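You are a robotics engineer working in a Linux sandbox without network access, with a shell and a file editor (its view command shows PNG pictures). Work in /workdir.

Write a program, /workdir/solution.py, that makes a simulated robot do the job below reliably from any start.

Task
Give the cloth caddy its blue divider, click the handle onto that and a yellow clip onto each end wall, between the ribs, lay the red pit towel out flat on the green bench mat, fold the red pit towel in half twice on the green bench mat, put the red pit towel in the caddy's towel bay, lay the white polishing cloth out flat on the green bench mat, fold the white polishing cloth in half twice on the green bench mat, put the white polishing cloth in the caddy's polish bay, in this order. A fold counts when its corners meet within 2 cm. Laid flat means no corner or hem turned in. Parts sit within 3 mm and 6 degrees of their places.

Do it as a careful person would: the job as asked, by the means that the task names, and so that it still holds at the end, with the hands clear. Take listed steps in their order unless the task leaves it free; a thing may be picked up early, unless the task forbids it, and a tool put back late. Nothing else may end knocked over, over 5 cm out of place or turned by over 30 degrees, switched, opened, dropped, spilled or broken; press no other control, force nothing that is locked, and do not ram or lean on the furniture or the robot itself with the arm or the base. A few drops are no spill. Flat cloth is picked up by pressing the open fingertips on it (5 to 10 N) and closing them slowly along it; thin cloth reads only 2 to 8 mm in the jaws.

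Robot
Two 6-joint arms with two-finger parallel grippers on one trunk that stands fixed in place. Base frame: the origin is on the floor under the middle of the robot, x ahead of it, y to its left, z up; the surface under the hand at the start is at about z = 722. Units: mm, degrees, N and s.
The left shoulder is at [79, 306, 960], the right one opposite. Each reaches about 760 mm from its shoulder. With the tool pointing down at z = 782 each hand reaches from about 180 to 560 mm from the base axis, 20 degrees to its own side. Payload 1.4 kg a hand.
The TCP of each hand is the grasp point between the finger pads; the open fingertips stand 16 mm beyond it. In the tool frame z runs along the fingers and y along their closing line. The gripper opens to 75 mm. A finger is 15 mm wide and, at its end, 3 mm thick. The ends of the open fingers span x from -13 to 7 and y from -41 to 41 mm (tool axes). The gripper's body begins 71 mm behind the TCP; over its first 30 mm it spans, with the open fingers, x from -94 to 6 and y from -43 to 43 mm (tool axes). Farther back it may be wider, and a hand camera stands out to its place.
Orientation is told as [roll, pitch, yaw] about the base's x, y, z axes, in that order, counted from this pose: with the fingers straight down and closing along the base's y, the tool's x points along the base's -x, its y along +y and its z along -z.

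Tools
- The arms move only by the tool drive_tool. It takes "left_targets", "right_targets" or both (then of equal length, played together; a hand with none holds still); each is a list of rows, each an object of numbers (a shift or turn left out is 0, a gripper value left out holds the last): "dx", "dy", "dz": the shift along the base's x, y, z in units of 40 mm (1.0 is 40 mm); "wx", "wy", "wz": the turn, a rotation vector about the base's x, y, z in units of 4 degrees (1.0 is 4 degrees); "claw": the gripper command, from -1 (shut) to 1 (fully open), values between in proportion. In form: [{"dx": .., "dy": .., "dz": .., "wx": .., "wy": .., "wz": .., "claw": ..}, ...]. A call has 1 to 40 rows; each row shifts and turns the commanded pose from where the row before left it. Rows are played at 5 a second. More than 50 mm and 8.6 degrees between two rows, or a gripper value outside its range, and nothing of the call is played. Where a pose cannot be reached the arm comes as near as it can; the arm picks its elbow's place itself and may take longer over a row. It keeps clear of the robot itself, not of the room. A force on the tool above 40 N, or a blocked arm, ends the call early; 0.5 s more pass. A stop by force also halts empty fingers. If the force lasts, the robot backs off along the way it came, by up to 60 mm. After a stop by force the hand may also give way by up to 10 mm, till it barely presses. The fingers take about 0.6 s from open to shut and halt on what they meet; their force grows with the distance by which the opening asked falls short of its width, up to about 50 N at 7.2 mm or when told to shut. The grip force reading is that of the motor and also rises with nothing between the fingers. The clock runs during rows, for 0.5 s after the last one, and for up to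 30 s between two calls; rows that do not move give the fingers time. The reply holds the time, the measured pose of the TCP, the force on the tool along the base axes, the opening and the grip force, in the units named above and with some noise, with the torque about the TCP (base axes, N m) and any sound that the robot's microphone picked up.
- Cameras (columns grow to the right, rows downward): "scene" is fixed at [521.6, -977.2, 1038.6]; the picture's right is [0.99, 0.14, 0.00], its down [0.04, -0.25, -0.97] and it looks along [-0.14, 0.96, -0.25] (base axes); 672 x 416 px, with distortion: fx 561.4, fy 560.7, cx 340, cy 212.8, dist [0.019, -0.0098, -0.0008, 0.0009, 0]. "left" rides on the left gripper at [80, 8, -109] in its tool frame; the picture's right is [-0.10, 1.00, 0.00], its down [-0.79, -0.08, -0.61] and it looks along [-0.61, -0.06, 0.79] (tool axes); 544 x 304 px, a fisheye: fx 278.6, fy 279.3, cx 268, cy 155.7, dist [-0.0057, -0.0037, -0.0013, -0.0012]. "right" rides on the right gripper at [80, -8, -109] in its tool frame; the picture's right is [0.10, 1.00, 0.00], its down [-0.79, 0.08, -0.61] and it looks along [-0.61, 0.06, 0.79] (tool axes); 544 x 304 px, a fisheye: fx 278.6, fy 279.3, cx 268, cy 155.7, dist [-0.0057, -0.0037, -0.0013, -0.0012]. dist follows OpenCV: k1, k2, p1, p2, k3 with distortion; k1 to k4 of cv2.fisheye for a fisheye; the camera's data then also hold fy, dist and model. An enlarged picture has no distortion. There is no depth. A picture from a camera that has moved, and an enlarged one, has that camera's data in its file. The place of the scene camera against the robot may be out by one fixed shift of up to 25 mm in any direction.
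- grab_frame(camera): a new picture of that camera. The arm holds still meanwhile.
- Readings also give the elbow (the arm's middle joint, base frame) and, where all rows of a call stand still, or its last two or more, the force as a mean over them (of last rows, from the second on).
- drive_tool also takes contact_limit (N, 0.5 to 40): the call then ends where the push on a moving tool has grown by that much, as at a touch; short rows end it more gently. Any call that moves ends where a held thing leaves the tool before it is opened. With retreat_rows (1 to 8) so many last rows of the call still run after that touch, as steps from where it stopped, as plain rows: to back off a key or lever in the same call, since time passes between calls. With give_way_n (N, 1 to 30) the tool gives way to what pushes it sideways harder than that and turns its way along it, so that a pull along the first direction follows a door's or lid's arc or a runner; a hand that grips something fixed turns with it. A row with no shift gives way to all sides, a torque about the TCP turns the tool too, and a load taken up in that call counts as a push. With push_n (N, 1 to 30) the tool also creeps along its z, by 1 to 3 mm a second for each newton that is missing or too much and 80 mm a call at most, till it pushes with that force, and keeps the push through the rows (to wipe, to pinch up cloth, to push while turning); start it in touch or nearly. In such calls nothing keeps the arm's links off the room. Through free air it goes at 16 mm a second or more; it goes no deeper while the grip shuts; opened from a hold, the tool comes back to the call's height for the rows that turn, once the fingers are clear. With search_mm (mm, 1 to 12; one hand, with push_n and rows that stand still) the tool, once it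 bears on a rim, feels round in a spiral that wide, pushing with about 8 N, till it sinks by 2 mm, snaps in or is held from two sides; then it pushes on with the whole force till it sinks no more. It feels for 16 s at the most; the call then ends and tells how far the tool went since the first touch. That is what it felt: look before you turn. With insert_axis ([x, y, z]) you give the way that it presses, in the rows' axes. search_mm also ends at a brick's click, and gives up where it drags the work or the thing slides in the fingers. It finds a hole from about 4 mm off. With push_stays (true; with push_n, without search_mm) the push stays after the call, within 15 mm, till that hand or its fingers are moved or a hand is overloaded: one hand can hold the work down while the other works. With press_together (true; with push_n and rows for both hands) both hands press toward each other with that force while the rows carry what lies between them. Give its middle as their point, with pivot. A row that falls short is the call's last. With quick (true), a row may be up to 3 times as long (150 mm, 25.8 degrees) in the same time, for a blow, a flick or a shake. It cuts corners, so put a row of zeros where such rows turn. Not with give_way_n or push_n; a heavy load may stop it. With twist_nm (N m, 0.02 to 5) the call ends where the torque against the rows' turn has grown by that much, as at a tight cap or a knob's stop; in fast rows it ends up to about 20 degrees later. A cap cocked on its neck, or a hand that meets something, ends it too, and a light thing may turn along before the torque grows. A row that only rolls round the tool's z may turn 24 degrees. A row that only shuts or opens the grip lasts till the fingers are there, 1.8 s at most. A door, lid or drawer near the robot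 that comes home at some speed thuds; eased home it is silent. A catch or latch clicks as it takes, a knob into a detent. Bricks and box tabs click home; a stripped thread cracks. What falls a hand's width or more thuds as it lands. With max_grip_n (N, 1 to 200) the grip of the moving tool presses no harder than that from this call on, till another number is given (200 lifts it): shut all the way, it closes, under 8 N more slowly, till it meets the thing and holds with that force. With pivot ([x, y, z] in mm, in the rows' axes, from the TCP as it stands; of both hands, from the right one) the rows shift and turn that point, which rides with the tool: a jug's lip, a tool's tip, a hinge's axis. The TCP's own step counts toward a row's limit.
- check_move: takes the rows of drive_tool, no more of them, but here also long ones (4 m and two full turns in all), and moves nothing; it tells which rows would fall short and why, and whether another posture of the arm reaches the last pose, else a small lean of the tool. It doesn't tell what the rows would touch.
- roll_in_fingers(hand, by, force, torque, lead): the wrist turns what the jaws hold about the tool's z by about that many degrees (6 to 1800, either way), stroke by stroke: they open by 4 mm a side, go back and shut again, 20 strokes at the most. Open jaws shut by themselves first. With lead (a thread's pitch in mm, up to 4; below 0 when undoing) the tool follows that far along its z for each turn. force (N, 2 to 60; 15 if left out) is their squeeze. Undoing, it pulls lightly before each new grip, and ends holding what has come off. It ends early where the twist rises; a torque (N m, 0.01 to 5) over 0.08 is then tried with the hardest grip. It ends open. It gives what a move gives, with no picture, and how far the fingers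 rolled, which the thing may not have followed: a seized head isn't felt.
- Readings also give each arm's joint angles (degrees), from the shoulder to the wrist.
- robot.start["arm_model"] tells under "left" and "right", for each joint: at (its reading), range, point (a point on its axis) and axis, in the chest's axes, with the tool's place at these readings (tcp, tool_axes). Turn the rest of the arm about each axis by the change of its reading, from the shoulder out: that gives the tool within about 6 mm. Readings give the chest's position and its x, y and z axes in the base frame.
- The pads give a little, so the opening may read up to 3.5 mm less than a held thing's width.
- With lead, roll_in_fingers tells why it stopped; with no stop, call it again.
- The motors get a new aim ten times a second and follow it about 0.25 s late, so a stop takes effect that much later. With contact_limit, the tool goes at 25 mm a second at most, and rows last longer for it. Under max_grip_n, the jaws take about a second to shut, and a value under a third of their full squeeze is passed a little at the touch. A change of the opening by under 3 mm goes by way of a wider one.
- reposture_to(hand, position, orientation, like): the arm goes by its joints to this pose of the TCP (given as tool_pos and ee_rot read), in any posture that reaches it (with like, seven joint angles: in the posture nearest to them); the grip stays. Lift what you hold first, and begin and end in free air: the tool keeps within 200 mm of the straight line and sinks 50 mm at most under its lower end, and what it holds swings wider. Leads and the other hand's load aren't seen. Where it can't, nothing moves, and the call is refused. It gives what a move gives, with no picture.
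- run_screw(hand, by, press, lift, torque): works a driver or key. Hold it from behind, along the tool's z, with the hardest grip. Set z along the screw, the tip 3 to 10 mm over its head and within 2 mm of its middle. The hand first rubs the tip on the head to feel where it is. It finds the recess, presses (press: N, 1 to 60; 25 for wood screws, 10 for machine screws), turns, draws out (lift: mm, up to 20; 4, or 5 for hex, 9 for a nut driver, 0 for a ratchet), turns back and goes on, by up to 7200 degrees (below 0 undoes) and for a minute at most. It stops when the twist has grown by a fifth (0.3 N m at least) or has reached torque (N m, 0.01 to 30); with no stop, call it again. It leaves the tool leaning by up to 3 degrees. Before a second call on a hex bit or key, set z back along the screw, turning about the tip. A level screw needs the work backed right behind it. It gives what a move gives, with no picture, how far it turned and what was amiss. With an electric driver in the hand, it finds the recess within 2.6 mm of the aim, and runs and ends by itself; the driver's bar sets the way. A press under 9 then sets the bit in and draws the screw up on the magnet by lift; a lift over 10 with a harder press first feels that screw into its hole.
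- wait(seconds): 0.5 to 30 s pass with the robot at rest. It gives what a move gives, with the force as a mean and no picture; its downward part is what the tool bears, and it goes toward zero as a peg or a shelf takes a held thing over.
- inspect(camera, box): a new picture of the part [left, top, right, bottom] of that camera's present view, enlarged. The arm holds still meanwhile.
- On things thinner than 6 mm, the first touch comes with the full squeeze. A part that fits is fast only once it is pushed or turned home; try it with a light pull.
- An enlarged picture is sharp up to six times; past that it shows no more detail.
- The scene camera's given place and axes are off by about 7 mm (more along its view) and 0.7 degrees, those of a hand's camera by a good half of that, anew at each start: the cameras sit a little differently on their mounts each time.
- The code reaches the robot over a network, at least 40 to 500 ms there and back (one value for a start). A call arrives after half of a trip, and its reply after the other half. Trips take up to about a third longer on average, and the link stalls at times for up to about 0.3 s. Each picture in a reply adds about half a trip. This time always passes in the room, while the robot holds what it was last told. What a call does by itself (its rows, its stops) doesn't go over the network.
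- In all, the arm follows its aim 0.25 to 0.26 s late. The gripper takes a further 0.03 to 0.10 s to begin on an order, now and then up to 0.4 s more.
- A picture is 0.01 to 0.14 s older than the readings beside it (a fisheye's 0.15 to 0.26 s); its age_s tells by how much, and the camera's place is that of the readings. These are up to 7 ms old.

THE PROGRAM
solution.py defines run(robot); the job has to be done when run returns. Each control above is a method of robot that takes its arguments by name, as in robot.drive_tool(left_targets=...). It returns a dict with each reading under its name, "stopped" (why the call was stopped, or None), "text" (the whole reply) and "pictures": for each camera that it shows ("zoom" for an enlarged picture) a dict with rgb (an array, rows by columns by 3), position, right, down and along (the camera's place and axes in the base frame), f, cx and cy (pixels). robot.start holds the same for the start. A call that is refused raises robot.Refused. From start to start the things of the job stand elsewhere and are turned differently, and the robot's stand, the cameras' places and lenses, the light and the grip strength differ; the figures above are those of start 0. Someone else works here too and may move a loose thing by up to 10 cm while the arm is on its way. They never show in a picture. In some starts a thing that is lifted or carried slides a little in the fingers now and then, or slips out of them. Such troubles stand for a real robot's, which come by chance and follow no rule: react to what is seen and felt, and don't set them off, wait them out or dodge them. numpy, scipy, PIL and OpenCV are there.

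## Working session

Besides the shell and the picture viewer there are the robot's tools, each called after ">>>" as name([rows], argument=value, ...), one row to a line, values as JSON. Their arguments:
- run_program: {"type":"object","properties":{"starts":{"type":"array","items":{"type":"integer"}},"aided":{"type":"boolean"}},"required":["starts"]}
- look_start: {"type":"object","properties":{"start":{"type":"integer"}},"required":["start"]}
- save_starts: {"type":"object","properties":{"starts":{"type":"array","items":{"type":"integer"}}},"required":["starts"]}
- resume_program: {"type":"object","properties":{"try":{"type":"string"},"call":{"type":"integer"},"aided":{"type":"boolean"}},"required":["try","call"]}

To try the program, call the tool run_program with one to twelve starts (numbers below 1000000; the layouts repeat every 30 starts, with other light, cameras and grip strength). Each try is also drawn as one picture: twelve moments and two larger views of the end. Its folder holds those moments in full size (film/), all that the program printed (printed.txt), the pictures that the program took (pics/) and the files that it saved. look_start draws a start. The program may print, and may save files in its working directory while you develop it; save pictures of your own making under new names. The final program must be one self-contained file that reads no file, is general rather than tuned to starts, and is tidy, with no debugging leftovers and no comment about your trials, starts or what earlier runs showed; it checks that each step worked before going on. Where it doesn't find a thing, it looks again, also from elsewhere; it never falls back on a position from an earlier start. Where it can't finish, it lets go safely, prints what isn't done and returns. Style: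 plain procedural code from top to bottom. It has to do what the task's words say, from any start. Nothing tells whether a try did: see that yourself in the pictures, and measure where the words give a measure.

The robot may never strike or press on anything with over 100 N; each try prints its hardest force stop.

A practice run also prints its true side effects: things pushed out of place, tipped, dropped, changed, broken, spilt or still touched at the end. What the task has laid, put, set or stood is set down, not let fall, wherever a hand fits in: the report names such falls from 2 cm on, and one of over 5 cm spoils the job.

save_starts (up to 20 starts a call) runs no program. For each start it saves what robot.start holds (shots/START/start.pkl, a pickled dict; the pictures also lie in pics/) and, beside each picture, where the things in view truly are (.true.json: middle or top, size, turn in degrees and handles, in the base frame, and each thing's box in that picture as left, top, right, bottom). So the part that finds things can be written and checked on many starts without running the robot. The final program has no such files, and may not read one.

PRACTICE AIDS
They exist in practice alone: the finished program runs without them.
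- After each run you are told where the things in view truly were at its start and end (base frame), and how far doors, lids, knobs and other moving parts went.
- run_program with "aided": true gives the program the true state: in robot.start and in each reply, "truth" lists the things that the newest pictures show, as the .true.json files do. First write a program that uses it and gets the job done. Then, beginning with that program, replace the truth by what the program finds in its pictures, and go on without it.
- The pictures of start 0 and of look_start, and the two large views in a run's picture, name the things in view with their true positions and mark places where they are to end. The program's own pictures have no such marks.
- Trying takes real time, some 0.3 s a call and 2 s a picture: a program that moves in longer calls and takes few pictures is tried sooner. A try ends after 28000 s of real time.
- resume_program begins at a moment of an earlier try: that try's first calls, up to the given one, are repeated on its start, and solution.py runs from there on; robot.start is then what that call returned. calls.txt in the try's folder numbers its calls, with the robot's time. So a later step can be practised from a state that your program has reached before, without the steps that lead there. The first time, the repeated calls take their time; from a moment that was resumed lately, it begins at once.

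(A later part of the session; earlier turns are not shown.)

```bash
cd /workdir; sed -n 1,480p src/d_cloth.py
```

```text
# ---------------------------------------------------------------- seeing cloth

CELL = 1.5  # the size of a pixel in a cloth's map
EAST, NORTH = np.array([1.0, 0.0, 0.0]), np.array([0.0, 1.0, 0.0])
V = dict(span=42, beyond=0, press=2, share=1, drag=0.45, pull=1, brush=32, margin=9, overlap=5, tilt=1, wipe=3, short=6, span2=62, hem='margin', jog=3)
TOWEL = {'name': 'red pit towel', 'colour': 'red', 'side': 260.0, 'layer': 6.0, 'shadow': 0.1, 'bay': 'towel'}
POLISHER = {'name': 'white polishing cloth', 'colour': 'white', 'side': 258.0, 'layer': 2.0, 'shadow': 0.03, 'bay': 'polish'}


def on_mat(x, y, height=0.0):
    return place(frame('mat'), [x, y, MAT_TOP + height])


def work_spot():
    """The place on the mat for the middle of an open cloth, where both hands reach it best."""
    return on_mat(np.clip(418 - frame('mat')[0][0], -24, 24), 8)


def cloth_evidence(view, cloth, grid):
    """Above zero where the line of sight to a point of a grid meets the cloth."""
    evidence = sample(tint(view, cloth['colour']), project(view, grid))
    behind = sight_crossing(view, grid, TABLE)
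    evidence[local(frame('mat'), behind)[..., 0] < -MAT[0] / 2 - 28] = -1
    evidence[over_caddy(view, grid, RIM, 9) | over_caddy(view, grid, TABLE, 7)] = -1
    if cloth['colour'] == 'white':
        evidence[sample(np.float32(cover(view, place(S['holder'][0], box_corners(S['holder'][1])))), project(view, grid)) > 0] = -1
    return evidence


def map_cloth(view, cloth, centre):
    """The cloth as a view shows it from above: its outline, its area and each point's depth inside it. None if it isn't there."""
    grid = ground(centre, 330, CELL)
    evidence = cloth_evidence(view, cloth, grid)
    wood = np.uint8((sample(tint(view, 'wood'), project(view, grid)) > 0) | (sample(tint(view, 'green'), project(view, grid)) > 0))
    wood = cv2.morphologyEx(wood, cv2.MORPH_OPEN, np.ones((7, 7)))
    if not wood.any():
        return None
    bench = cv2.fillConvexPoly(np.zeros_like(wood), cv2.convexHull(cv2.findNonZero(wood)), 1)
    mask = cv2.morphologyEx(np.uint8(evidence > 0) * bench, cv2.MORPH_OPEN, cv2.getStructuringElement(cv2.MORPH_CROSS, (3, 3)))
    contours = cv2.findContours(cv2.morphologyEx(mask, cv2.MORPH_CLOSE, np.ones((5, 5))), cv2.RETR_EXTERNAL, cv2.CHAIN_APPROX_NONE)[0]
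    contour = max(contours, key=cv2.contourArea, default=None)
    if contour is None or cv2.contourArea(contour) * CELL ** 2 < 0.1 * cloth['side'] ** 2:
        return None
    mask = cv2.drawContours(np.zeros_like(mask), [contour], 0, 1, -1)
    outline = grid[contour[::-1, 0, 1], contour[::-1, 0, 0]]
    outline = (np.roll(outline, 1, 0) + 2 * outline + np.roll(outline, -1, 0)) / 4
    run = np.r_[0, np.cumsum(length(np.diff(outline, axis=0)))]
    outline = np.column_stack([np.interp(np.arange(run[-1]), run, axis) for axis in outline.T])
    unseen = cv2.dilate(np.uint8(np.isnan(evidence)), np.ones((5, 5)))
    light = cv2.GaussianBlur(np.log(np.nan_to_num(sample(view['rgb'].sum(2), project(view, grid))) + 10), (0, 0), 0.7)
    return {'grid': grid, 'depth': cv2.distanceTransform(mask, cv2.DIST_L2, 5) * CELL, 'outline': outline, 'view': view,
            'creases': cv2.morphologyEx(light, cv2.MORPH_BLACKHAT, np.ones((7, 7))),
            'middle': grid[mask > 0].mean(0), 'open': mask.sum() * (CELL / cloth['side']) ** 2, 'whole': (unseen & mask).sum() < 12}


def depth_at(shape, points):
    cells = np.clip(((points - shape['grid'][0, 0])[..., :2] / CELL).round().astype(int), 0, len(shape['grid']) - 1)
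    return shape['depth'][cells[..., 1], cells[..., 0]]


def see_cloth(cloth, near, layers=1):
    """Maps the cloth from above with the right camera, searching the bench for it if need be."""
    for centre in [near, on_mat(70, -250), on_mat(0, 0), on_mat(230, -120), on_mat(-60, -280)]:
        shape = None
        for height in (435 - 45 * layers, 420, 460):
            park('left')
            travel('right', sight_pose('right', centre, height, slant=0.13 if layers == 1 else 0.2), 75)
            stagger()
            view = look('right', BELOW)
            loosen('mat', 0.5)
            locate(view, 7, ('mat',), 0.4)
            shape = map_cloth(view, cloth, at_height(centre, MAT_TOP + 1 + layers * cloth['layer'] / 2))
            if not shape or shape['whole'] and length((shape['middle'] - centre) * FLAT) < 110:
                break
            centre = at_height(shape['middle'], MAT_TOP)
        if shape:
            note_shape(cloth, shape)
            return shape
    raise RuntimeError(f"the {cloth['name']} was not found")


def bends(outline, reach):
    """By how much the outline turns at each point, judged over a length to either side."""
    before, after = outline - np.roll(outline, reach, 0), np.roll(outline, -reach, 0) - outline
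    return wrap(bearing(after.T) - bearing(before.T))


def cloth_tips(shape):
    """The outline's points, each with how much it looks like one of the cloth's own corners, from 0 to 1."""
    outline = shape['outline']
    near, far = bends(outline, 8), bends(outline, 26)
    strength, found = near + far, []
    for index in np.argsort(-strength):
        if strength[index] < 65 or len(found) == 7:
            break
        if all(abs(wrap(index - tip['index'], len(outline))) > 24 for tip in found):
            creases = shape['creases'][(length(shape['grid'] - outline[index]) < 50) & (shape['depth'] > 5)]
            roughness = np.sqrt(creases @ creases / (len(creases) + 1))
            odds = np.exp(0.063 * min(near[index], 85) - 0.02 * abs(far[index] - 90) - 5) / (roughness + 0.01) ** 0.65
            found.append({'index': index, 'point': outline[index], 'likeness': odds / (1 + odds),
                          'inward': unit(outline[index - 26] + outline[(index + 26) % len(outline)] - 2 * outline[index])})
    return found


def four_sides(shape, ahead=EAST):
    """The corners of the four-sided figure that best follows the outline, and how far the outline strays from it.

    Facing ahead, the corners run: far left, near left, near right, far right."""
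    outline = shape['outline']
    corners = np.c_[cv2.boxPoints(cv2.minAreaRect(np.float32(outline[:, :2]))), [MAT_TOP] * 4]
    corners = corners[np.argsort(bearing((corners - corners.mean(0)).T))]
    corners = max((np.roll(corners, shift, 0) for shift in range(4)), key=lambda order: unit(order[0] - order[1]) @ ahead)
    for _ in range(3):
        ways = np.roll(corners, -1, 0) - corners
        across = np.cross(unit(ways)[:, None], outline - corners[:, None])[..., 2]
        along = ((outline - corners[:, None]) * ways[:, None]).sum(2) / length(ways)[:, None] ** 2
        lines = []
        for side in range(4):
            points = outline[(np.abs(across).argmin(0) == side) & (np.abs(along[side] - 0.5) < 0.42), :2]
            if len(points) < 10:
                return corners, np.inf
            dx, dy, x, y = cv2.fitLine(np.float32(points), cv2.DIST_HUBER, 0, 0.01, 0.01)[:, 0]
            lines.append([dy, -dx, dx * y - dy * x])
        crossings = np.cross(np.roll(lines, 1, 0), lines).astype(float)
        if np.abs(crossings[:, 2]).min() < 0.5:
            return corners, np.inf
        corners = np.c_[crossings[:, :2] / crossings[:, 2:], [MAT_TOP] * 4]
    blunt = length((outline - corners[:, None]) * FLAT).min(1).max()
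    return corners, max(np.abs(across).min(0).max(), 0.7 * blunt)


def outermost(shape, corners):
    """The points of the outline that reach farthest toward the corners of a four-sided figure."""
    outward = unit(corners - np.roll(corners, 1, 0)) + unit(corners - np.roll(corners, -1, 0))
    return shape['outline'][(shape['outline'] @ outward.T).argmax(0)]


def sides_of(corners):
    return length(np.roll(corners, -1, 0) - corners)


def look_closer(shape, point, radius):
    """An enlarged picture of the cloth round a point, from where the right hand stands. It is taken again while it is washed out."""
    ray, lens, views = local(compose(tool('right'), S['mount']['right']), point), S['lens'], []
    half = lens['f'] * np.arctan(radius / length(ray))
    x, y = np.clip([lens['cx'], lens['cy']] + lens['f'] * np.arctan2(length(ray[:2]), ray[2]) * unit(ray[:2]), [half, 8], [543 - half, 295])
    while len(views) < 4 and (not views or views[-1][0] > 247):
        view = look('right', [int(x - half), int(y - 8), int(x + half), int(y + 8)])
        views.append((np.percentile(np.nan_to_num(sample(view['rgb'].mean(2), project(view, shape['grid'])))[shape['depth'] > 0], 70), view))
    return min(views, key=lambda taken: taken[0])[1]


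def best_path(scores, stiffness):
    """One column for each row, such that the scores add up to most less a price on steps between neighbouring rows."""
    columns = np.arange(scores.shape[1])
    prices, totals = stiffness * (columns - columns[:, None]) ** 2, [scores[0]]
    for row in scores[1:]:
        totals.append(row + (totals[-1] - prices).max(1))
    path = [totals[-1].argmax()]
    for total in totals[-2::-1]:
        path.append((total - prices[path[-1]]).argmax())
    return np.array(path[::-1])


def border_of(colours, inward):
    """For rows of colours that cross from the mat onto cloth, the column where the cloth begins. Inward: about how far in each one lies."""
    red, green, _ = np.median(colours[np.abs(inward - 6) < 2], 0) + np.median(colours[np.abs(inward + 6) < 2], 0)
    outside = np.where(np.abs(inward) > 7, inward < 0, colours[..., 0] * green < colours[..., 1] * red)
    return np.cumsum(outside - 0.5, 1).argmax(1)


def top_edge(view, shape, cloth, start, end, most):
    """Follows a side of folded cloth counterclockwise. Gives points of the outline, and of the top layer's edge, which shows by its shadow."""
    along, depths = unit(end - start), np.arange(-30, 70, 0.5)
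    grid = start + np.arange(4, length(end - start) - 3, 3)[:, None, None] * along + depths[:, None] * np.cross(UP, along)
    colours = np.nan_to_num(sample(view['rgb'], project(view, grid)))
    border = border_of(colours, depths - depths[(depth_at(shape, grid) > 0).argmax(1), None])
    inset, light = depths - depths[border, None], cv2.GaussianBlur(np.log(colours @ np.float32([2, 0, 1]) + 30), (0, 0), 1.2, sigmaY=0.4)
    shadow = np.minimum(np.roll(light, -3, 1) - np.roll(light, 3, 1), 1.5 * np.roll(cv2.morphologyEx(light, cv2.MORPH_BLACKHAT, np.ones((1, 21))), 3, 1))
    scores = np.clip(shadow / cloth['shadow'], 0, 1) - inset / 250 - np.maximum(inset - most, 0) / 25
    path = best_path(np.where(inset < 2.5, 0.3 + np.minimum(inset, 0) / 50, scores), 0.025)
    stations = np.arange(len(grid))
    return grid[stations, border], grid[stations, np.where(inset[stations, path] < 2.5, border, path)]


def curve(points, degree):
    """A polynomial that gives the points' x from their y, ignoring strays."""
    trust = np.ones(len(points))
    for _ in range(5):
        line = np.polynomial.Polynomial.fit(points[:, 1], points[:, 0], degree, w=trust)
        trust = 1 / (1 + ((line(points[:, 1]) - points[:, 0]) / 2) ** 2)
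    return line


def hems(view, shape, cloth, ahead):
    """The top and the bottom hem of cloth folded once, each as its right corner, middle and left corner. Ahead: from the fold to the hems."""
    corners = four_sides(shape, ahead)[0] + cloth['layer'] * UP
    pose = (corners[0] + corners[3]) / 2, yaw(bearing(corners[0] - corners[3]) - 90)
    border, top, bottom = local(pose, shape['outline']), [], []
    excess = np.maximum(np.ptp(border[:, :2], axis=0) * [2, 1] - cloth['side'], 0)
    outline, edge = (local(pose, points)[5:-5] for points in top_edge(view, shape, cloth, corners[3], corners[0], excess[0] + 14))
    outline, edge, ends, slip = curve(outline, 4), curve(edge, 4), [], 0
    for side in (2, 0):
        outer, inner = (local(pose, points) for points in top_edge(view, shape, cloth, corners[side], corners[side + 1], excess[1] + 10))
        near = np.argsort(np.abs(edge(0.9 * np.median(inner[:, 1])) - 20 - inner[:, 0]))[:9]
        ends.append(np.median(inner[near, 1]))
        slip += 1.2 * np.median((outer - inner)[near, 1])
    for y in np.linspace(*ends, 3):
        inner = np.clip(y, ends[0] + 14, ends[1] - 14)
        crease = border[np.abs(border[:, 1] - inner) < 8, 0].min(initial=-90)
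        hidden = min(outline(inner), cloth['side'] - 4 + 2 * crease - edge(inner))
        top.append([edge(inner), y, 0])
        bottom.append([outline(inner) if outline(inner) - edge(inner) > 2 else hidden, y + slip, 0])
    return place(pose, top), place(pose, bottom)


# ---------------------------------------------------------------- holding cloth

def obstacles():
    return caddy_walls() + fitted_parts() + [S['holder']]


def strain(hand, pose, shape, boxes):
    """A cost that grows as a pose nears the arm's limits, the robot's trunk or a thing on the bench. Also gives the arm's balls."""
    balls, points = balls_at(hand, pose), place(pose, shape)
    room = clearance(points, boxes) if points[:, 2].min() < TABLE + 90 else 99
    return max(0, 3 - reserve(hand, pose)) ** 2 + max(0, 14 - trunk_room(balls)) ** 2 + 4 * max(0, 7 - room) ** 2, balls


def crowding(left, right):
    return (np.maximum(0, 26 - arms_apart(left, right)) ** 3).sum(axis=(-1, -2)) ** (2 / 3) / 3


def upper_hand(hand, gap):
    points = hand_points(hand, gap)
    return points[points[:, 2] < 2][::2]


def touches(hand, inner, outer):
    """The ways to set the open fingertips down on two points, each with its cost."""
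    gap, found = length(outer - inner) - 3, []
    shape, boxes = upper_hand(hand, gap), obstacles()
    for side in (1, -1):
        across = side * unit(outer - inner)
        down = unit(across * across[2] - UP)
        for tilt in (0, 12, 22, 30, 36, 40, 44, 48, 52, -12, -24):
            rotation = turn(-tilt * across) @ np.column_stack([np.cross(across, down), across, down])
            pose = (inner + outer) / 2 - rotation @ TIP, rotation
            if reserve(hand, pose) > -6:
                cost, balls = strain(hand, pose, shape, boxes)
                if cost < 90:
                    found.append({'hand': hand, 'inner': inner, 'outer': outer, 'side': side, 'pose': pose, 'gap': gap,
                                  'cost': cost / 20 + max(tilt, -2 * tilt) / 30, 'balls': balls + (inner - outer) * [0.6, 0.6, 0]})
    return found


def best_pair(lefts, rights):
    """The cheapest pinch for each hand such that the arms stay apart, and their cost."""
    if not lefts or not rights:
        return np.inf, None
    lefts, rights = (sorted(found, key=lambda pinch: pinch['cost'])[:70] for found in (lefts, rights))
    balls, costs = np.array([pinch['balls'] for pinch in rights]), np.array([pinch['cost'] for pinch in rights])
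    gaps = np.array([arms_apart(pinch['balls'], balls).min(axis=(1, 2)) for pinch in lefts])
    costs = np.where(gaps > 12, (np.maximum(0, 45 - gaps) / 14) ** 2 + costs + [[pinch['cost']] for pinch in lefts], np.inf)
    left, right = np.unravel_index(costs.argmin(), costs.shape)
    return costs.min(), [lefts[left], rights[right]] if costs.min() < np.inf else None


def roomy(ends, gap=24, now=True):
    """Poses with the fingertips at the given points, turned from the given rotations as far as makes room. Also gives the strain left."""
    poses = {hand: leaning(hand, *ends[hand]) for hand in ends}
    shapes, boxes = {hand: upper_hand(hand, max(gap, S['claw'][hand])) for hand in ends}, obstacles()
    states = {hand: strain(hand, poses[hand], shapes[hand], boxes) if hand in ends else (0, balls_at(hand, goal(hand) if now else parking(hand))) for hand in SIDE}
    cost = states['left'][0] + states['right'][0] + crowding(states['left'][1], states['right'][1])
    for _ in range(30):
        best = cost - 2, None, None
        for hand in ends if cost > 4 else ():
            for axis in np.r_[np.eye(3), -np.eye(3)]:
                pose = pivoted(poses[hand], ends[hand][0], 4 * axis)
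                trial = dict(states, **{hand: strain(hand, pose, shapes[hand], boxes)})
                total = trial['left'][0] + trial['right'][0] + crowding(trial['left'][1], trial['right'][1])
                if total < best[0]:
                    best = total, dict(poses, **{hand: pose}), trial
        if not best[1]:
            break
        cost, poses, states = best
    return poses, cost


def carry_cloth(ends, step=35, claw=None, push=None):
    """Queues straight moves of the fingertips to points; each hand takes up the given rotation as nearly as it can."""
    last, _ = roomy(ends)
    count = max(rows_needed(hand, last[hand], step) for hand in ends)
    longest = max(len(queue) for queue in S['queue'].values())
    for hand in ends:
        pause(hand, longest - len(S['queue'][hand]))
    for rest in range(count, 0, -1):
        poses = last if rest == 1 else roomy({hand: (((rest - 1) * place(goal(hand), TIP) + ends[hand][0]) / rest,
                                                     pose_at(hand, ((rest - 1) * S['goal'][hand] + joints_for(hand, last[hand])) / rest)[1]) for hand in ends})[0]
        for hand, pose in poses.items():
            plan(hand, pose, None if claw is None else S['claw'][hand] + (claw - S['claw'][hand]) / rest, rows=1,
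                 push=None if push is None else S['push'][hand] + (push - S['push'][hand]) / rest)


def shift_hands(hands, shift, step=35, **options):
    carry_cloth({hand: (place(goal(hand), TIP) + shift, goal(hand)[1]) for hand in hands}, step, **options)


def has_cloth(hand):
    return 1.3 < opening(hand) < 30 and S['reply'][hand + '_grasp_force'] > 4


def approach(pinches):
    """Brings the open hands over their pinches, and a hand that has none out of the way. Tells whether they got there."""
    poses = {pinch['hand']: pinch['pose'] for pinch in pinches}
    apart = {hand: pivoted(raised(pose, 105), arm_base(hand), 7 * SIDE[hand] * (len(poses) - 1) * UP) for hand, pose in poses.items()}
    ends = {hand: (place(pose, TIP), pose[1]) for hand, pose in apart.items()}
    above = roomy(ends)[0] if len(ends) == 2 else {hand: leaning(hand, *end) for hand, end in ends.items()}
    for pinch in pinches:
        travel(pinch['hand'], above[pinch['hand']], pinch['gap'])
    for hand in SIDE.keys() - poses.keys():
        park(hand)
    stagger()
    for height, step in ((66, 30), (26, 22), (12, 8)):
        carry_cloth({hand: (place(pose, TIP) + height * UP, pose[1]) for hand, pose in poses.items()}, step)
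    plan_together({hand: raised(pose, 10) for hand, pose in poses.items()})
    return play()


def overlap(cloth):
    """How far the right hand's open fingertips, pressed on a hem, reach in over it."""
    view, depths = look('right', FINGERS), np.arange(-30, 16, 0.5)
    pose = view['tool']
    grid = place(pose, [7, 0, 16 + cloth['layer'] / 3]) + np.arange(-20, 21, 4)[:, None, None] * pose[1][:, 1] + depths[:, None] * unit(pose[1][:, 0] * FLAT)
    colours = np.nan_to_num(sample(view['rgb'], project(view, grid)))
    rough = np.cumsum((colours[..., 0] < 0.85 * colours[..., 1]) - 0.5, 1).argmax(1)
    return -np.median(depths[border_of(colours, depths - depths[rough, None])])


def press_on(pinches, exact):
    """Queues setting the fingertips down on the cloth, from just over their places."""
    for pinch in pinches:
        hand, pose = pinch['hand'], pinch['pose']
        if exact:
            hover(hand, pose, 9)
            line_up(hand, pose, tolerance=1.1)
        else:
            plan(hand, shifted(pose, 0.6 * (place(pose, TIP) - tips(hand)).clip(-6, 6) * FLAT), rows=2)
    for pinch in pinches:
        hand, level = pinch['hand'], place(pinch['pose'], TIP)[2]
        if exact:
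            dip(hand, tips(hand)[2] - level, 2)
        plan(hand, raised(goal(hand), 0.6 * (MAT_TOP - level)), rows=2, push=-pinch.get('force', 6) * UP)


def settle_on_hem(pinch):
    """Sets the right hand's fingertips down anew until they stand on the bottom hem alone."""
    for _ in range(3):
        miss = V['overlap'] - overlap(pinch['hem of'])
        note('overlap', V['overlap'] - miss)
        if abs(miss) < 1.3:
            break
        pinch['pose'] = shifted(pinch['pose'], np.clip(miss, -6, 6) * pinch['inward'])
        relax('right')
        plan('right', raised(goal('right'), 14), rows=2)
        press_on([pinch], True)


def pinch_up(pinches, exact=False):
    """Presses the open fingertips on the cloth, closes them along it and lifts a little. Tells whether every hand has cloth."""
    todo = pinches if approach(pinches) else []
    for again in range(2 - ('hem of' in pinches[-1])) if todo else ():
        if again:
            todo = [dict(pinch, force=9, pose=shifted(pinch['pose'], 5 * pinch['inward'])) for pinch in todo]
            for pinch in todo:
                plan(pinch['hand'], claw=min(75, pinch['gap'] + 14), rows=2)
                plan(pinch['hand'], raised(pinch['pose'], 22), rows=2)
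            play()
        press_on(todo, exact)
        if 'hem of' in todo[-1]:
            settle_on_hem(todo[-1])
        for pinch in todo:
            hand = pinch['hand']
            plan(hand, shifted(goal(hand), pinch['shift'] * (pinch['inner'] - pinch['outer']) * FLAT / 2), 0, rows=int(3 + todo[0]['gap'] / 8))
            pause(hand, 2)
        play()
        note_pinch('shut', todo)
        for pinch in todo:
            relax(pinch['hand'])
            plan(pinch['hand'], raised(goal(pinch['hand']), 16), rows=2)
        play()
        note_pinch('lifted', todo)
        todo = [pinch for pinch in pinches if not has_cloth(pinch['hand'])]
        if not todo:
            return True
    drop_cloth([pinch['hand'] for pinch in pinches])
    return False


def drop_cloth(hands, gap=26, away=np.zeros(3)):
    """Opens hands that hold cloth close over the bench, brushes the pinched-up ridge over along a way, and lifts them."""
    for hand in hands:
        plan(hand, claw=max(gap, opening(hand) + 14 * has_cloth(hand)), rows=2)
        pause(hand, 1)
    shift_hands(hands, 0.7 * away, 10)
    shift_hands(hands, 0.3 * away + 14 * UP, 12)
    for _ in range(3):
        shift_hands(hands, 50 * UP, 26, claw=max(gap, 44))
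        if play():
            break


def put_back(hands):
    """Lowers whatever cloth hangs from the hands onto the mat and lets go."""
    middle = np.mean([tips(hand) for hand in hands], 0)
    holding = np.mean([tips(hand) for hand in hands if has_cloth(hand)] or [middle], 0)
    shift_hands(hands, at_height(work_spot() + [-40, 0, 0], max(middle[2], MAT_TOP + 200)) - (middle + holding) / 2, 25)
    play()
    shift_hands(hands, (MAT_TOP + 45 - min(tips(hand)[2] for hand in hands)) * UP, 25)
    play()
    drop_cloth(hands, 40)


def carried(hands):
    """Runs the queued carrying. If it is cut short, sets the cloth down on the mat and tells so."""
    if play():
        return True
    put_back(hands)
    return False


def upright(rotation):
    """The rotation with its lean taken out."""
    return turn(unit(np.cross(rotation[:, 2], -UP)) * np.degrees(np.arccos(np.clip(-rotation[2, 2], -1, 1)))) @ rotation


def lay(ends, way, drop, drag):
    """Lays cloth that hangs by a drop down along a way, so that the fingertips end as given (point, rotation)."""
    for back, height, step in ((drop + drag, drop + 30, 35), (drop + drag, drop + 16, 5), (drop + drag - 60, drop - 22, 22), (30, 42, 26), (0, 0, 16)):
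        carry_cloth({hand: (at_height(point - way * back, max(MAT_TOP + height, point[2])), rotation) for hand, (point, rotation) in ends.items()}, step)
    return carried(list(ends))


def smooth_out(pinches, way, level):
    """Undoes pinches that have been brought just over their places: the fingers open along the cloth."""
    hands, gap = [pinch['hand'] for pinch in pinches], min(75, max(pinch['gap'] for pinch in pinches) + 6) if V['share'] > 0 else 36
    note_held('placed', pinches)
    carry_cloth({hand: (at_height(place(goal(hand), TIP), level + 4 * (not V['press'])), goal(hand)[1]) for hand in hands}, 7, push=-V['press'] * UP)
    outward = {pinch['hand']: goal(pinch['hand'])[1][:, 1] * pinch['side'] * FLAT for pinch in pinches}
    carry_cloth({hand: (place(goal(hand), TIP) + (out - 2 * min(0, out @ way) * way) * V['share'] * gap / 2, goal(hand)[1]) for hand, out in outward.items()}, 5, claw=gap)
    shift_hands(hands, 5 * UP, push=np.zeros(3))
    drop_cloth(hands, gap)


# ---------------------------------------------------------------- laying cloth out flat

def pinch_point(shape, target, across, margin):
    """The point nearest to a target at which both open fingertips stand on the cloth, or None."""
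    points = ground(at_height(target, MAT_TOP), 39 + length(across), CELL).reshape(-1, 3)
    points = points[np.minimum(depth_at(shape, points + across), depth_at(shape, points - across)) >= margin]
    return points[length(points - target).argmin()] if len(points) else None


def tip_pinches(hand, shape, tip, margin=7):
    """The ways for a hand to pinch up a tip of the cloth. The jaws close along a hem: a pinch along the diagonal kinks a corner."""
    found = []
    for angle in range(-75, 91, 15):
        across = yaw(angle) @ tip['inward'] * V['span'] / 2
        point = pinch_point(shape, tip['point'], across, margin)
        for pinch in [] if point is None else touches(hand, point + across, point - across - V['beyond'] * (margin < 10) * unit(across)):
            found.append(dict(pinch, tip=tip['point'], inward=tip['inward'], shift=min(1, 1.4 * np.cos(np.radians(angle))),
                              cost=pinch['cost'] + (length(point - tip['point']) - V['span'] / 2 + 18) / 15 + max(0, 30 - abs(angle)) / 8))
    return found


def cheapest(cloth, pinches):
    if not pinches:
        raise RuntimeError(f"the {cloth['name']} lies out of reach")
    return min(pinches, key=lambda pinch: pinch['cost'])
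```

```bash
cd /workdir; sed -n 481,940p src/d_cloth.py
```

```text
def pull_in(cloth, shape):
    """Draws the cloth's nearest corner onto the mat, where the left hand reaches it."""
    pinch = cheapest(cloth, [dict(pinch, cost=pinch['cost'] - 5 * tip['likeness'] - pinch['shift'] + length(tip['point'] - on_mat(0, 400)) / 25)
                             for tip in cloth_tips(shape) for pinch in tip_pinches('right', shape, tip)])
    target = on_mat(np.clip(local(frame('mat'), pinch['inner'])[0] / 2 - 65, -80, 50), 20, 14)
    way = unit((target - pinch['inner']) * FLAT)
    rotation = yaw(np.clip(wrap(bearing(way) - bearing(-pinch['inward'])), -60, 60)) @ upright(pinch['pose'][1])
    if pinch_up([pinch]):
        shift_hands(['right'], 25 * UP + 25 * way)
        carry_cloth({'right': (target - 30 * way + 15 * UP, rotation)}, 30)
        carry_cloth({'right': (target, rotation)}, 16)
        if carried(['right']):
            smooth_out([pinch], way, MAT_TOP + 3)


def drag_out(cloth, shape, corner=None):
    """Lifts the cloth by one tip with the right hand and trails it out across the mat. A corner hangs lowest and lands first.

    Given a corner of folded cloth, it pinches well inside of that, where only the top layer comes up."""
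    tips_seen = cloth_tips(shape) if corner is None else sorted(cloth_tips(shape), key=lambda tip: length(tip['point'] - corner))[:1]
    pinch = cheapest(cloth, [dict(pinch, cost=pinch['cost'] - 4 * tip['likeness'] - pinch['shift'] - length(tip['point'] - shape['middle']) / 25)
                             for tip in tips_seen for pinch in tip_pinches('right', shape, tip, 7 if corner is None else 22)])
    if corner is not None:
        pinch.update(pose=raised(pinch['pose'], cloth['layer'] / shape['open']), force=3.5)
    if not pinch_up([pinch]):
        return
    way = frame('mat')[1] @ yaw(-38)[:, 0]
    rotation = yaw(wrap(bearing(way) - bearing(pinch['inward']), 180)) @ upright(pinch['pose'][1])
    carry_cloth({'right': (at_height((pinch['tip'] + shape['middle']) / 2, MAT_TOP + 290), upright(pinch['pose'][1]))})
    if lay({'right': (work_spot() + 175 * way + 18 * UP, rotation)}, way, 1.41 * cloth['side'] - 50, 10):
        drop_cloth(['right'], 36, 22 * way)


def hem_merit(cloth, shape, tips_seen, first, second):
    """How likely two tips are to be the ends of one hem, and how clean and long that is."""
    count, apart = len(shape['outline']), length(first['point'] - second['point'])
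    arc, share = wrap(second['index'] - first['index'], count), apart / cloth['side']
    between = sum(tip['likeness'] for tip in tips_seen if 0 < wrap(tip['index'] - first['index'], count) / arc < 1)
    corners = first['likeness'] * second['likeness'] + 0.25 * max(first['likeness'], second['likeness'])
    return corners * np.interp(share, [0.3, 0.9, 0.99, 1.05, 1.2, 1.5], [0.25, 0.75, 1, 1, 0.1, 0.05]) / (between + min(abs(arc) / apart, 2))


def choose_corners(cloth, shape):
    """The pinches on the two tips that are likeliest to be the ends of one hem, or None."""
    tips_seen = cloth_tips(shape)
    note_tips(cloth, tips_seen)
    pairs = [(hem_merit(cloth, shape, tips_seen, left, right), left, right) for left in tips_seen for right in tips_seen
             if length(left['point'] - right['point']) > 95 and abs(wrap(bearing(left['point'] - right['point']) - 110)) < 100]
    best, ways = (0.02, None), {}
    for merit, left, right in sorted(pairs, key=lambda pair: -pair[0]):
        if merit <= best[0]:
            break
        line, options = unit(left['point'] - right['point']), []
        for hand, tip in zip(SIDE, (left, right)):
            if (hand, tip['index']) not in ways:
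                ways[hand, tip['index']] = tip_pinches(hand, shape, tip)
            options.append([])
            for pinch in ways[hand, tip['index']]:
                spin = wrap(bearing(-pinch['pose'][1][:, 0]) + 90 - bearing(line) - outward(hand, work_spot() + 115 * SIDE[hand] * NORTH))
                options[-1].append(dict(pinch, cost=pinch['cost'] + 4 * (pinch['pose'][1][:, 1] @ line) ** 2 + max(0, abs(spin) - 102) / 15))
        cost, pinches = best_pair(*options)
        merit *= np.exp(-max(0, cost - 4) / 14) if pinches else 0
        if merit > best[0]:
            best = merit, pinches
            note('pair', merit, cost, left['id'], right['id'])
    return best[1]


def stretch(middle, rotations, width, widest):
    """Draws the hands apart until the cloth between them is taut. Gives their distance then."""
    across = frame('mat')[1][:, 1]
    for _ in range(9):
        width = min(width + 26, widest)
        carry_cloth({hand: (middle + SIDE[hand] * across * width / 2, rotations[hand]) for hand in SIDE}, 9)
        play()
        apart = length(tips('left') - tips('right'))
        if apart < width - 11 or width == widest or not all(has_cloth(hand) for hand in SIDE):
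            break
    return apart


def spread(cloth, shape, pinches):
    """Lifts the cloth by two tips, stretches it between the hands and lays it on the mat, the same side up. Gives the way it was laid."""
    left, right = (pinch['tip'] for pinch in pinches)
    ahead, across = frame('mat')[1][:, 0], frame('mat')[1][:, 1]
    swing = yaw(bearing(across) - bearing(left - right))
    away = swing @ (pinches[0]['inward'] + pinches[1]['inward']) @ ahead < -0.2
    way = ahead if away else -ahead
    if not pinch_up(pinches):
        return way
    rotations = {pinch['hand']: swing @ pinch['pose'][1] for pinch in pinches}
    width, slack = length(tips('left') - tips('right')), cloth['side'] - length(left - right)
    if shape['open'] > 0.7 and slack < 12:
        width += min(slack, 4)
    else:
        width, middle = max(120, width - 8), work_spot() - 30 * way + 280 * UP
        shift_hands(SIDE, np.clip(shape['middle'] - (left + right) / 2, -50, 50) * FLAT + 130 * UP)
        carry_cloth({hand: (middle + SIDE[hand] * across * width / 2, rotations[hand]) for hand in SIDE})
        width = stretch(middle, rotations, width, cloth['side'] + 30) - 2
    inset = np.mean([abs(swing @ (pinch['inner'] - pinch['tip']) @ ahead) for pinch in pinches])
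    note('spread', width, inset, 'away', away, round(bearing(left - right)))
    if not all(has_cloth(hand) for hand in SIDE):
        put_back(list(SIDE))
    elif width < cloth['side'] + 6:
        middle = on_mat(np.clip((455 if away else 378) - frame('mat')[0][0], -28, 28), 5, 14)
        ends = {hand: (middle + way * (cloth['side'] / 2 - inset - 10) + SIDE[hand] * across * width / 2, rotations[hand]) for hand in SIDE}
        if lay(ends, way, cloth['side'] - inset, 65):
            smooth_out(pinches, way, MAT_TOP + 3)
    else:
        ends = {hand: (work_spot() + yaw(15) @ (SIDE[hand] * across * width / 2 - 60 * ahead) + 22 * UP, yaw(15) @ rotations[hand]) for hand in SIDE}
        if lay(ends, -yaw(15) @ ahead, 0.8 * cloth['side'], 30):
            drop_cloth(list(SIDE), 36, -12 * ahead)
    return way


def wipes(hand, start, end, square):
    """The ways to press the shut fingertips on a point and draw them to another, each with its cost. Square: with a finger's back ahead."""
    found, shape, boxes = [], upper_hand(hand, 0), obstacles()
    feasible = any(strain(hand, aim(end, outward(hand, end), tilt), shape, boxes)[0] < 90 for tilt in (0, 22, 36, 48))
    for angle in [bearing(end - start)] if square else outward(hand, start) + np.array([0, 45, 70, 90, 110, 135]):
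        for touch in touches(hand, start - 2 * yaw(angle)[:, 0], start + 2 * yaw(angle)[:, 0]):
            cost, _ = strain(hand, shifted(touch['pose'], end - start), shape, boxes)
            found += [dict(touch, stroke=(end - start) * FLAT, cost=touch['cost'] + min(cost, 300) / 30)] * feasible
    return found


def draw_along(starts, strokes, force=5, square=False):
    """Presses on the cloth at one or two points and draws it by a stroke at each. Where two hands don't fit, one works in the middle."""
    starts, ends, pair = np.array(starts), np.add(starts, strokes), None
    if len(starts) == 2:
        left = int((starts[1] - starts[0]) @ [-0.4, 1, 0] > 0)
        _, pair = best_pair(wipes('left', starts[left], ends[left], square), wipes('right', starts[1 - left], ends[1 - left], square))
    pair = pair or sorted(wipes('right', starts.mean(0), ends.mean(0), square), key=lambda touch: touch['cost'])[:1]
    strokes = {touch['hand']: touch['stroke'] for touch in pair}
    note_wipe(pair)
    if not pair or not approach(pair):
        return
    shift_hands(strokes, -11 * UP, 5, push=-force * UP)
    play()
    ends = {hand: tips(hand) + stroke + 0.7 * force * unit(stroke) for hand, stroke in strokes.items()}
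    for hand, stroke in strokes.items():
        S['push'][hand] = force * (V['drag'] * unit(stroke) - UP)
    for attempt in range(7):
        rests = {hand: (ends[hand] - tips(hand)) * FLAT for hand in strokes}
        note_stroke(attempt, rests, strokes)
        rests = {hand: rest * min(1, 8 / length(rest) if attempt > 1 else 1) for hand, rest in rests.items() if rest @ unit(strokes[hand]) > 2.5}
        if rests:
            carry_cloth({hand: (ends[hand] + (place(goal(hand), TIP) + rest - ends[hand]).clip(-20, 20), goal(hand)[1]) for hand, rest in rests.items()}, 8)
        if not rests or not play():
            break
    for hand in strokes:
        relax(hand)
    shift_hands(strokes, 10 * UP)
    shift_hands(strokes, 40 * UP, 25)
    play()


def shortfalls(cloth, shape):
    """The open cloth's corners, and for each side its outward direction and by how much it may be turned in."""
    outline = shape['outline']
    corners = outermost(shape, four_sides(shape)[0])
    angle = wrap(cv2.minAreaRect(np.float32(outline[:, :2]))[2], 90)
    normals = np.array([yaw(angle + quarter)[:, 0] for quarter in (90, 180, 270, 0)])
    reaches, marks = outline @ normals.T, length(outline - corners[:, None]).argmin(1)
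    hems = [np.roll(reaches[:, side], -marks[side])[:(marks[(side + 1) % 4] - marks[side]) % len(outline) + 1] for side in range(4)]
    narrowness = np.maximum(0, cloth['side'] - 2 - reaches.max(0) - np.roll(reaches.max(0), 2))
    return corners, normals, reaches.max(0) - [hem.min() for hem in hems] + narrowness


def room_beyond(shape, way, overhang):
    """How far the cloth can be drawn along a way before its hem overhangs the mat by so much or leaves the hands' reach."""
    room = MAT[:2] @ np.abs(way[:2]) / 2 / np.abs(way[:2]).sum() + overhang - ((shape['outline'] - on_mat(0, 0)) @ way).max()
    return min(room, shape['outline'][:, 0].min() - 250) if way[0] < -0.7 else room


def pull_out(cloth, shape, side, least):
    """Draws the cloth by the corners of one side, at least so far and on toward the middle of the mat. That pulls ridges out."""
    corners = outermost(shape, four_sides(shape)[0])
    ends, others, way = corners[[side, (side + 1) % 4]], corners[[side - 1, side - 2]], frame('mat')[1] @ yaw(90 + 90 * side)[:, 0]
    starts = [pinch_point(shape, corner, np.zeros(3), 13) for corner in ends]
    if all(start is not None for start in starts):
        along, now = np.cross(UP, way), ends @ way
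        line = max(now.mean() + least, work_spot() @ way + cloth['side'] / 2, (others @ way).max() + cloth['side'] + 6)
        shifts = np.maximum(min(line, now.max() + room_beyond(shape, way, 14 if least else -2)) - now, 3)
        across = np.clip((work_spot() - ends.mean(0)) @ along, -shifts.min() / 3, shifts.min() / 3)
        slack = np.clip(cloth['side'] + 1 - length(ends[1] - ends[0]), 0, 24)
        draw_along(starts, np.outer(shifts, way) + np.outer([across - slack / 2, across + slack / 2], along))


def push_in(shape, side, gap, distance):
    """Draws the cloth inward from behind a hem. That unrolls the hem if it is tucked under, and leaves a ridge to be pulled out."""
    corners = outermost(shape, four_sides(shape)[0])
    ends, others = corners[[side, (side + 1) % 4]], corners[[side - 1, side - 2]]
    inward = unit((others - ends).sum(0))
    starts = (ends + (gap + 42) * unit(others - ends) + 20 * unit(ends[::-1] - ends)) * FLAT + MAT_TOP * UP
    draw_along(starts, distance * inward)


def tidy(cloth, shape, suspicion):
    """Works on the side of the open cloth that seems most turned in, and suspects that side less afterwards."""
    _, normals, gaps = shortfalls(cloth, shape)
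    side = np.argmax(gaps + suspicion)
    distance, suspicion[side] = np.clip(2 * gaps[side] + 14, 30, 80), -8
    room = room_beyond(shape, -normals[side], 14)
    note('tidy', gaps, side, distance, room)
    if room > 0.9 * distance:
        pull_out(cloth, shape, (side + 2) % 4, min(room, distance + 10))
    else:
        push_in(shape, side, gaps[side], distance)
    shape = see_cloth(cloth, work_spot())
    if not lies_flat(cloth, shape):
        _, normals, gaps = shortfalls(cloth, shape)
        note('tidy back', gaps)
        pull_out(cloth, shape, side, 0)
        shape = see_cloth(cloth, work_spot())
    return shape


def unevenness(cloth, shape):
    """How far the outline is from that of the flat cloth: up to 1 with no corner or hem turned in."""
    corners, stray = four_sides(shape)
    points = outermost(shape, corners)
    sharpness = [max([bend for bend, point in zip(bends(shape['outline'], 12), shape['outline']) if length(point - corner) < 6]) for corner in points]
    note('uneven', sides_of(points), length(points[:2] - points[2:]), np.array(sharpness))
    return max((1 - shape['open']) / 0.05, stray / 11, (cloth['side'] - sides_of(points).min()) / 12, (90 - min(sharpness)) / 28)


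def on_the_mat(shape):
    return (np.abs(local(frame('mat'), shape['outline'])[:, :2]) < MAT[:2] / 2 + 5).all()


def lies_flat(cloth, shape, limit=1):
    return shape['open'] > 0.9 and on_the_mat(shape) and unevenness(cloth, shape) < limit


def nearly_flat(cloth, shape):
    """Whether the cloth lies open and about square on the mat, so that drawing it along may do the rest."""
    if shape['open'] < 0.8 or length((shape['middle'] - on_mat(0, 0)) * FLAT) > 80:
        return False
    corners, normals, gaps = shortfalls(cloth, shape)
    return gaps.max() < 52 and abs(bearing(normals[3])) < 18 and four_sides(shape)[1] < 24


def misplacement(shape):
    """The side by which to draw the open cloth toward its working place, or None if it lies near enough."""
    x, y, _ = work_spot() - shape['middle']
    excess = np.array([y - 24, -x - 24, -y - 14, x - 30])
    return excess.argmax() if excess.max() > 0 else None


def lay_flat(cloth, shape):
    """Works on the cloth until it lies open and flat on the mat. Gives its map."""
    suspicion, tidied, stalled, before = np.zeros(4), 0, 0, 0
    for attempt in range(V['tries']):
        if lies_flat(cloth, shape, 1 + 0.15 * tidied):
            if misplacement(shape) is None:
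                return shape
            pull_out(cloth, shape, misplacement(shape), 0)
            shape = see_cloth(cloth, work_spot())
            continue
        note_attempt(attempt, shape)
        if tidied < 3 and nearly_flat(cloth, shape):
            shape, tidied = tidy(cloth, shape, suspicion), tidied + 1
            continue
        stalled = stalled + 1 if shape['open'] < min(before + 0.06, 0.62) else 0
        tidied, before, near = 0, shape['open'], work_spot()
        pinches = stalled < 2 and choose_corners(cloth, shape)
        if pinches:
            suspicion = np.array([0, 0, 0, 8] if spread(cloth, shape, pinches)[0] > 0 else [0, 8, 0, 0])
        elif length(shape['middle'] - work_spot()) > 210:
            pull_in(cloth, shape)
            near, before = (2 * near + shape['middle']) / 3, 0
        else:
            drag_out(cloth, shape)
            before = 0
        shape = see_cloth(cloth, near)
    raise RuntimeError(f"the {cloth['name']} would not lie flat")


# ---------------------------------------------------------------- folding and stowing

def top_pinches(hand, point, jaws, span, slack, inward):
    """The ways to pinch up a ridge at a point, with the jaws closing about along a line. A leaning hand reaches in farther."""
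    found = []
    for off in range(-slack, slack + 1, 10):
        half = yaw(off) @ jaws * span / 2
        for touch in touches(hand, point - half, point + half):
            shift = 8 * touch['pose'][1][:, 2] * FLAT
            found.append(dict(touch, pose=shifted(touch['pose'], shift), balls=touch['balls'] + shift + 1.2 * half,
                              cost=touch['cost'] + (off / 12) ** 2, inward=inward, shift=0))
    return found


def drape(cloth, pinches, thickness, middle, way):
    """Pinches up both ends of a line, lifts it till the halves hang together, and lays them down along a way, about a middle point."""
    if not pinches or not pinch_up(pinches, True):
        return False
    line = unit((pinches[0]['inner'] + pinches[0]['outer'] - pinches[1]['inner'] - pinches[1]['outer']) * FLAT)
    swing = yaw(wrap(bearing(way) + 90 - bearing(line), 180))
    half, drop = length(tips('left') - tips('right')) / 2 + 0.5, cloth['side'] / 2 - pinches[0]['gap'] / 2 + 4
    lead = middle + way * (drop - cloth['side'] / 4) + (8 + 2 * thickness) * UP
    shift_hands(SIDE, (drop - 10) * UP, 22)
    if lay({pinch['hand']: (lead + SIDE[pinch['hand']] * half * swing @ line, swing @ pinch['pose'][1]) for pinch in pinches}, way, drop + 3, 60):
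        note_held('placed', pinches)
        drop_cloth(list(SIDE), 22 + 2 * thickness, V['brush'] * way)
    return True


def edge_point(shape, point, inward):
    """Where a line through a point enters the cloth's outline."""
    edge = shape['outline'][np.abs((shape['outline'] - point) @ np.cross(inward, UP)) < 32]
    return point + inward * np.percentile((edge - point) @ inward, 25) if len(edge) else point


def first_fold(cloth, shape, middle, way):
    """Folds the open cloth in half. The top half is left a little short, so that its hem can be seen and drawn into place."""
    corners = outermost(shape, four_sides(shape)[0])
    ends = np.array([corners[0] + corners[1], corners[2] + corners[3]]) / 2
    line, options = unit(ends[0] - ends[1]), []
    ahead = np.cross(line, UP)
    for hand, end, inset in zip(SIDE, ends, (9, 11)):
        inward = -SIDE[hand] * line
        point = at_height(edge_point(shape, end + (V['short'] - 1.5 * SIDE[hand]) * ahead, inward) + inset * inward, MAT_TOP + cloth['layer'])
        options.append(top_pinches(hand, point, ahead, 56, 20, inward))
    return drape(cloth, best_pair(*options)[1], cloth['layer'], middle, way)


def push_edge(shape, point, inward, depth):
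    """Pushes the cloth's edge in with the back of a finger that slides on the mat. That evens out layers that overhang lower ones."""
    edge = shape['outline'][np.abs((shape['outline'] - point) @ np.cross(inward, UP)) < 11]
    start = at_height(point + (((edge - point) @ inward).min(initial=20) - 13) * inward, MAT_TOP)
    draw_along([start], (depth + 10) * inward, V['jog'], True)


def square_up(cloth, middle, ahead):
    """Brings the top hem of the once folded cloth to lie just inside the bottom one. Gives the map and the bottom hem, or None."""
    for attempt in range(5):
        shape = see_cloth(cloth, middle + 30 * ahead, 2)
        if not 0.44 < shape['open'] < 0.66 or four_sides(shape, ahead)[1] > 40:
            return None
        top, bottom = hems(look_closer(shape, shape['middle'] + 45 * ahead, 160), shape, cloth, ahead)
        note_hems(cloth, top, bottom)
        along = unit(top[2] - top[0])
        out, limp = np.cross(along, UP), cloth['layer'] < 4
        margins, points = (bottom - top) @ out, top + np.outer([14, 0, -14], along)
        strokes = (bottom - top) * FLAT - np.outer([4, 10, 4], out)
        astray = [index for index in (0, 2) if length(strokes[index]) > (9 if limp else 13)]
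        if margins[::2].min() < -5 and attempt < 2:
            for point, margin in zip(points, np.linspace(*margins[::2], 3)):
                if margin < -4:
                    push_edge(shape, point, -out, 3 - margin)
        elif astray and attempt < 2:
            draw_along(points[astray] - 16 * out + cloth['layer'] * UP, strokes[astray], V['wipe'])
        elif V['hem'] == 'margin' and not 5 + 2 * limp < margins[1] < 16 and attempt < 4:
            draw_along([top[1] - 18 * out + cloth['layer'] * UP], (10 - margins[1]) * 1.2 * out, V['wipe'])
        else:
            return shape, bottom


def hem_pinches(cloth, shape, point, out):
    """The ways for the right hand to pinch up the narrow strip of the bottom layer that shows beyond the top hem."""
    ends = [edge_point(shape, point + side * 28 * np.cross(UP, out), -out) for side in (-1, 1)]
    out = np.cross(unit(ends[1] - ends[0]), UP)
    point, found = at_height(np.mean(ends, 0) - (V['overlap'] - 2) * out, MAT_TOP + cloth['layer']), []
    both = V['hem'] == 'both'
    point = point + both * (cloth['layer'] * UP - 11 * out)
    for tilt in (-13, -9, -5, -2):
        pose = aim(point, bearing(out), tilt)
        cost, balls = strain('right', pose, upper_hand('right', 53), obstacles())
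        found.append({'hand': 'right', 'inner': point - 28 * pose[1][:, 1], 'outer': point + 28 * pose[1][:, 1], 'pose': pose, 'gap': 53 + 10 * both, 'shift': 0,
                      'inward': -out, 'balls': balls, 'cost': cost / 20 + abs(tilt - V['tilt']) / 1.5, **({'force': 10} if both else {'hem of': cloth})})
    return found


def second_fold(cloth, shape, hem, middle, way):
    """Folds the strip in half. The right hand holds the bottom layer alone, which carries the top one without slipping it."""
    along = unit(hem[2] - hem[0])
    out = np.cross(along, UP)
    corners, _ = four_sides(shape, out)
    crease = at_height(edge_point(shape, (corners[1] + corners[2]) / 2, out) + 8 * out, MAT_TOP + 2 * cloth['layer'])
    cost, pinches = best_pair(top_pinches('left', crease, along, V['span2'], 20, out), hem_pinches(cloth, shape, hem[1], out))
    note('fold pair', cost)
    return drape(cloth, pinches, 2 * cloth['layer'], middle, way)


def even_out(shape, ahead, which, depth):
    """Pushes one of the two loose edges of the twice folded cloth in, next to the corners."""
    corners, _ = four_sides(shape, ahead)
    along, inward = unit(corners[[0, 2]] - corners[3])[::1 - 2 * which]
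    push_edge(shape, corners[3] + (22 - 5 * which) * along, inward, depth)


def edge_pinches(hand, point, inward, thickness):
    """The ways to pinch up all layers at a point of the outline."""
    outer, inner = at_height(point - 6 * inward, MAT_TOP), at_height(point + 56 * inward, MAT_TOP + 0.45 * thickness)
    if V['stow'] in ('loose', 'centre'):
        outer, inner = (at_height(point + 31 * inward + side * 39 * np.cross(UP, inward), MAT_TOP) for side in (1, -1))
        return [dict(touch, inward=inward, shift=0, force=4, held=(outer + inner) / 2) for touch in touches(hand, inner, outer)]
    return [dict(touch, inward=inward, shift=1, force=8, held=inner) for touch in touches(hand, inner, outer)]


def stow(cloth, shape, way, bay):
    """Pinches up the folded cloth by its loose edges and lays it into its bay. Way: from the last fold to the loose edges."""
    corners, _ = four_sides(shape, way)
    middle, options, thickness = corners.mean(0), [], 4 * cloth['layer']
    loose = V['loose']
    inward = unit(corners[1] + corners[2] - corners[0] - corners[3])
    point = corners[loose] + V['at'] * unit(corners[3 - loose] - corners[loose])
    if V['stow'] in ('loose', 'centre'):
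        point = corners[loose - 2 * (V['stow'] == 'centre')]
        inward = unit(middle - point)
    if V['stow'] == 'crease':
        point, inward = corners[1 + loose // 3] + V['at'] * unit(corners[3 - loose] - corners[loose]), -inward
    for hand in SIDE:
        found = edge_pinches(hand, point, inward, thickness)
        for side in (1, -1):
            for pinch in sorted((pinch for pinch in found if pinch['side'] == side), key=lambda pinch: pinch['cost'])[:4:3]:
                for quarter in (0, 90, -90, 180):
                    swing = yaw(quarter + wrap(bearing(frame('caddy')[1][:, 0]) - bearing(corners[0] - corners[1]), 90))
                    end = bay + swing @ ((pinch['held'] - middle) * FLAT) + (12 + 0.7 * thickness) * UP, swing @ pinch['pose'][1]
                    if length(turn_vector(leaning(hand, *end)[1] @ end[1].T)) < 50:
                        poses, cost = roomy({hand: end}, 50, False)
                        cost += length(turn_vector(end[1].T @ poses[hand][1]) * [1, 1, 2]) / 3
                        options.append((cost + abs(quarter) / 30 + 3 * pinch['cost'], pinch, end, -swing @ inward))
    if not options:
        raise RuntimeError(f"the folded {cloth['name']} lies out of reach")
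    cost, pinch, (point, rotation), onward = min(options, key=lambda option: option[0])
    hand, drop = pinch['hand'], ((corners - pinch['held']) @ inward).max()
    note('stow', cost, hand, onward, drop)
    if not pinch_up([pinch]):
        return
    top = TABLE + drop + 110
    shift_hands([hand], 0.8 * drop * UP + 0.3 * drop * inward, 20)
    shift_hands([hand], (top - place(goal(hand), TIP)[2]) * UP)
    course = [(drop - 25, drop + 40, 20), (drop + 6, drop + 12, 14), (drop - 30, drop - 16, 14), (0, 0, 14)]
    if V['stow'] in ('crease', 'centre'):
        course = [(drop + 60, drop + 25, 20), (drop - 40, drop - 5, 14), (0, 0, 14)]
    carry_cloth({hand: (at_height(point - onward * course[0][0], top), rotation)}, 28)
    if not carried([hand]):
        return
    note_cloth(cloth, 'over bay')
    for back, height, step in course:
        carry_cloth({hand: (at_height(point - onward * (back - V['on'] * (back == 0)), max(FLOOR + height, point[2])), rotation)}, step)
    play()
    if V['stow'] in ('loose', 'centre'):
        drop_cloth([hand], 50)
    else:
        smooth_out([pinch], onward, FLOOR + 2 + 0.5 * thickness)
```

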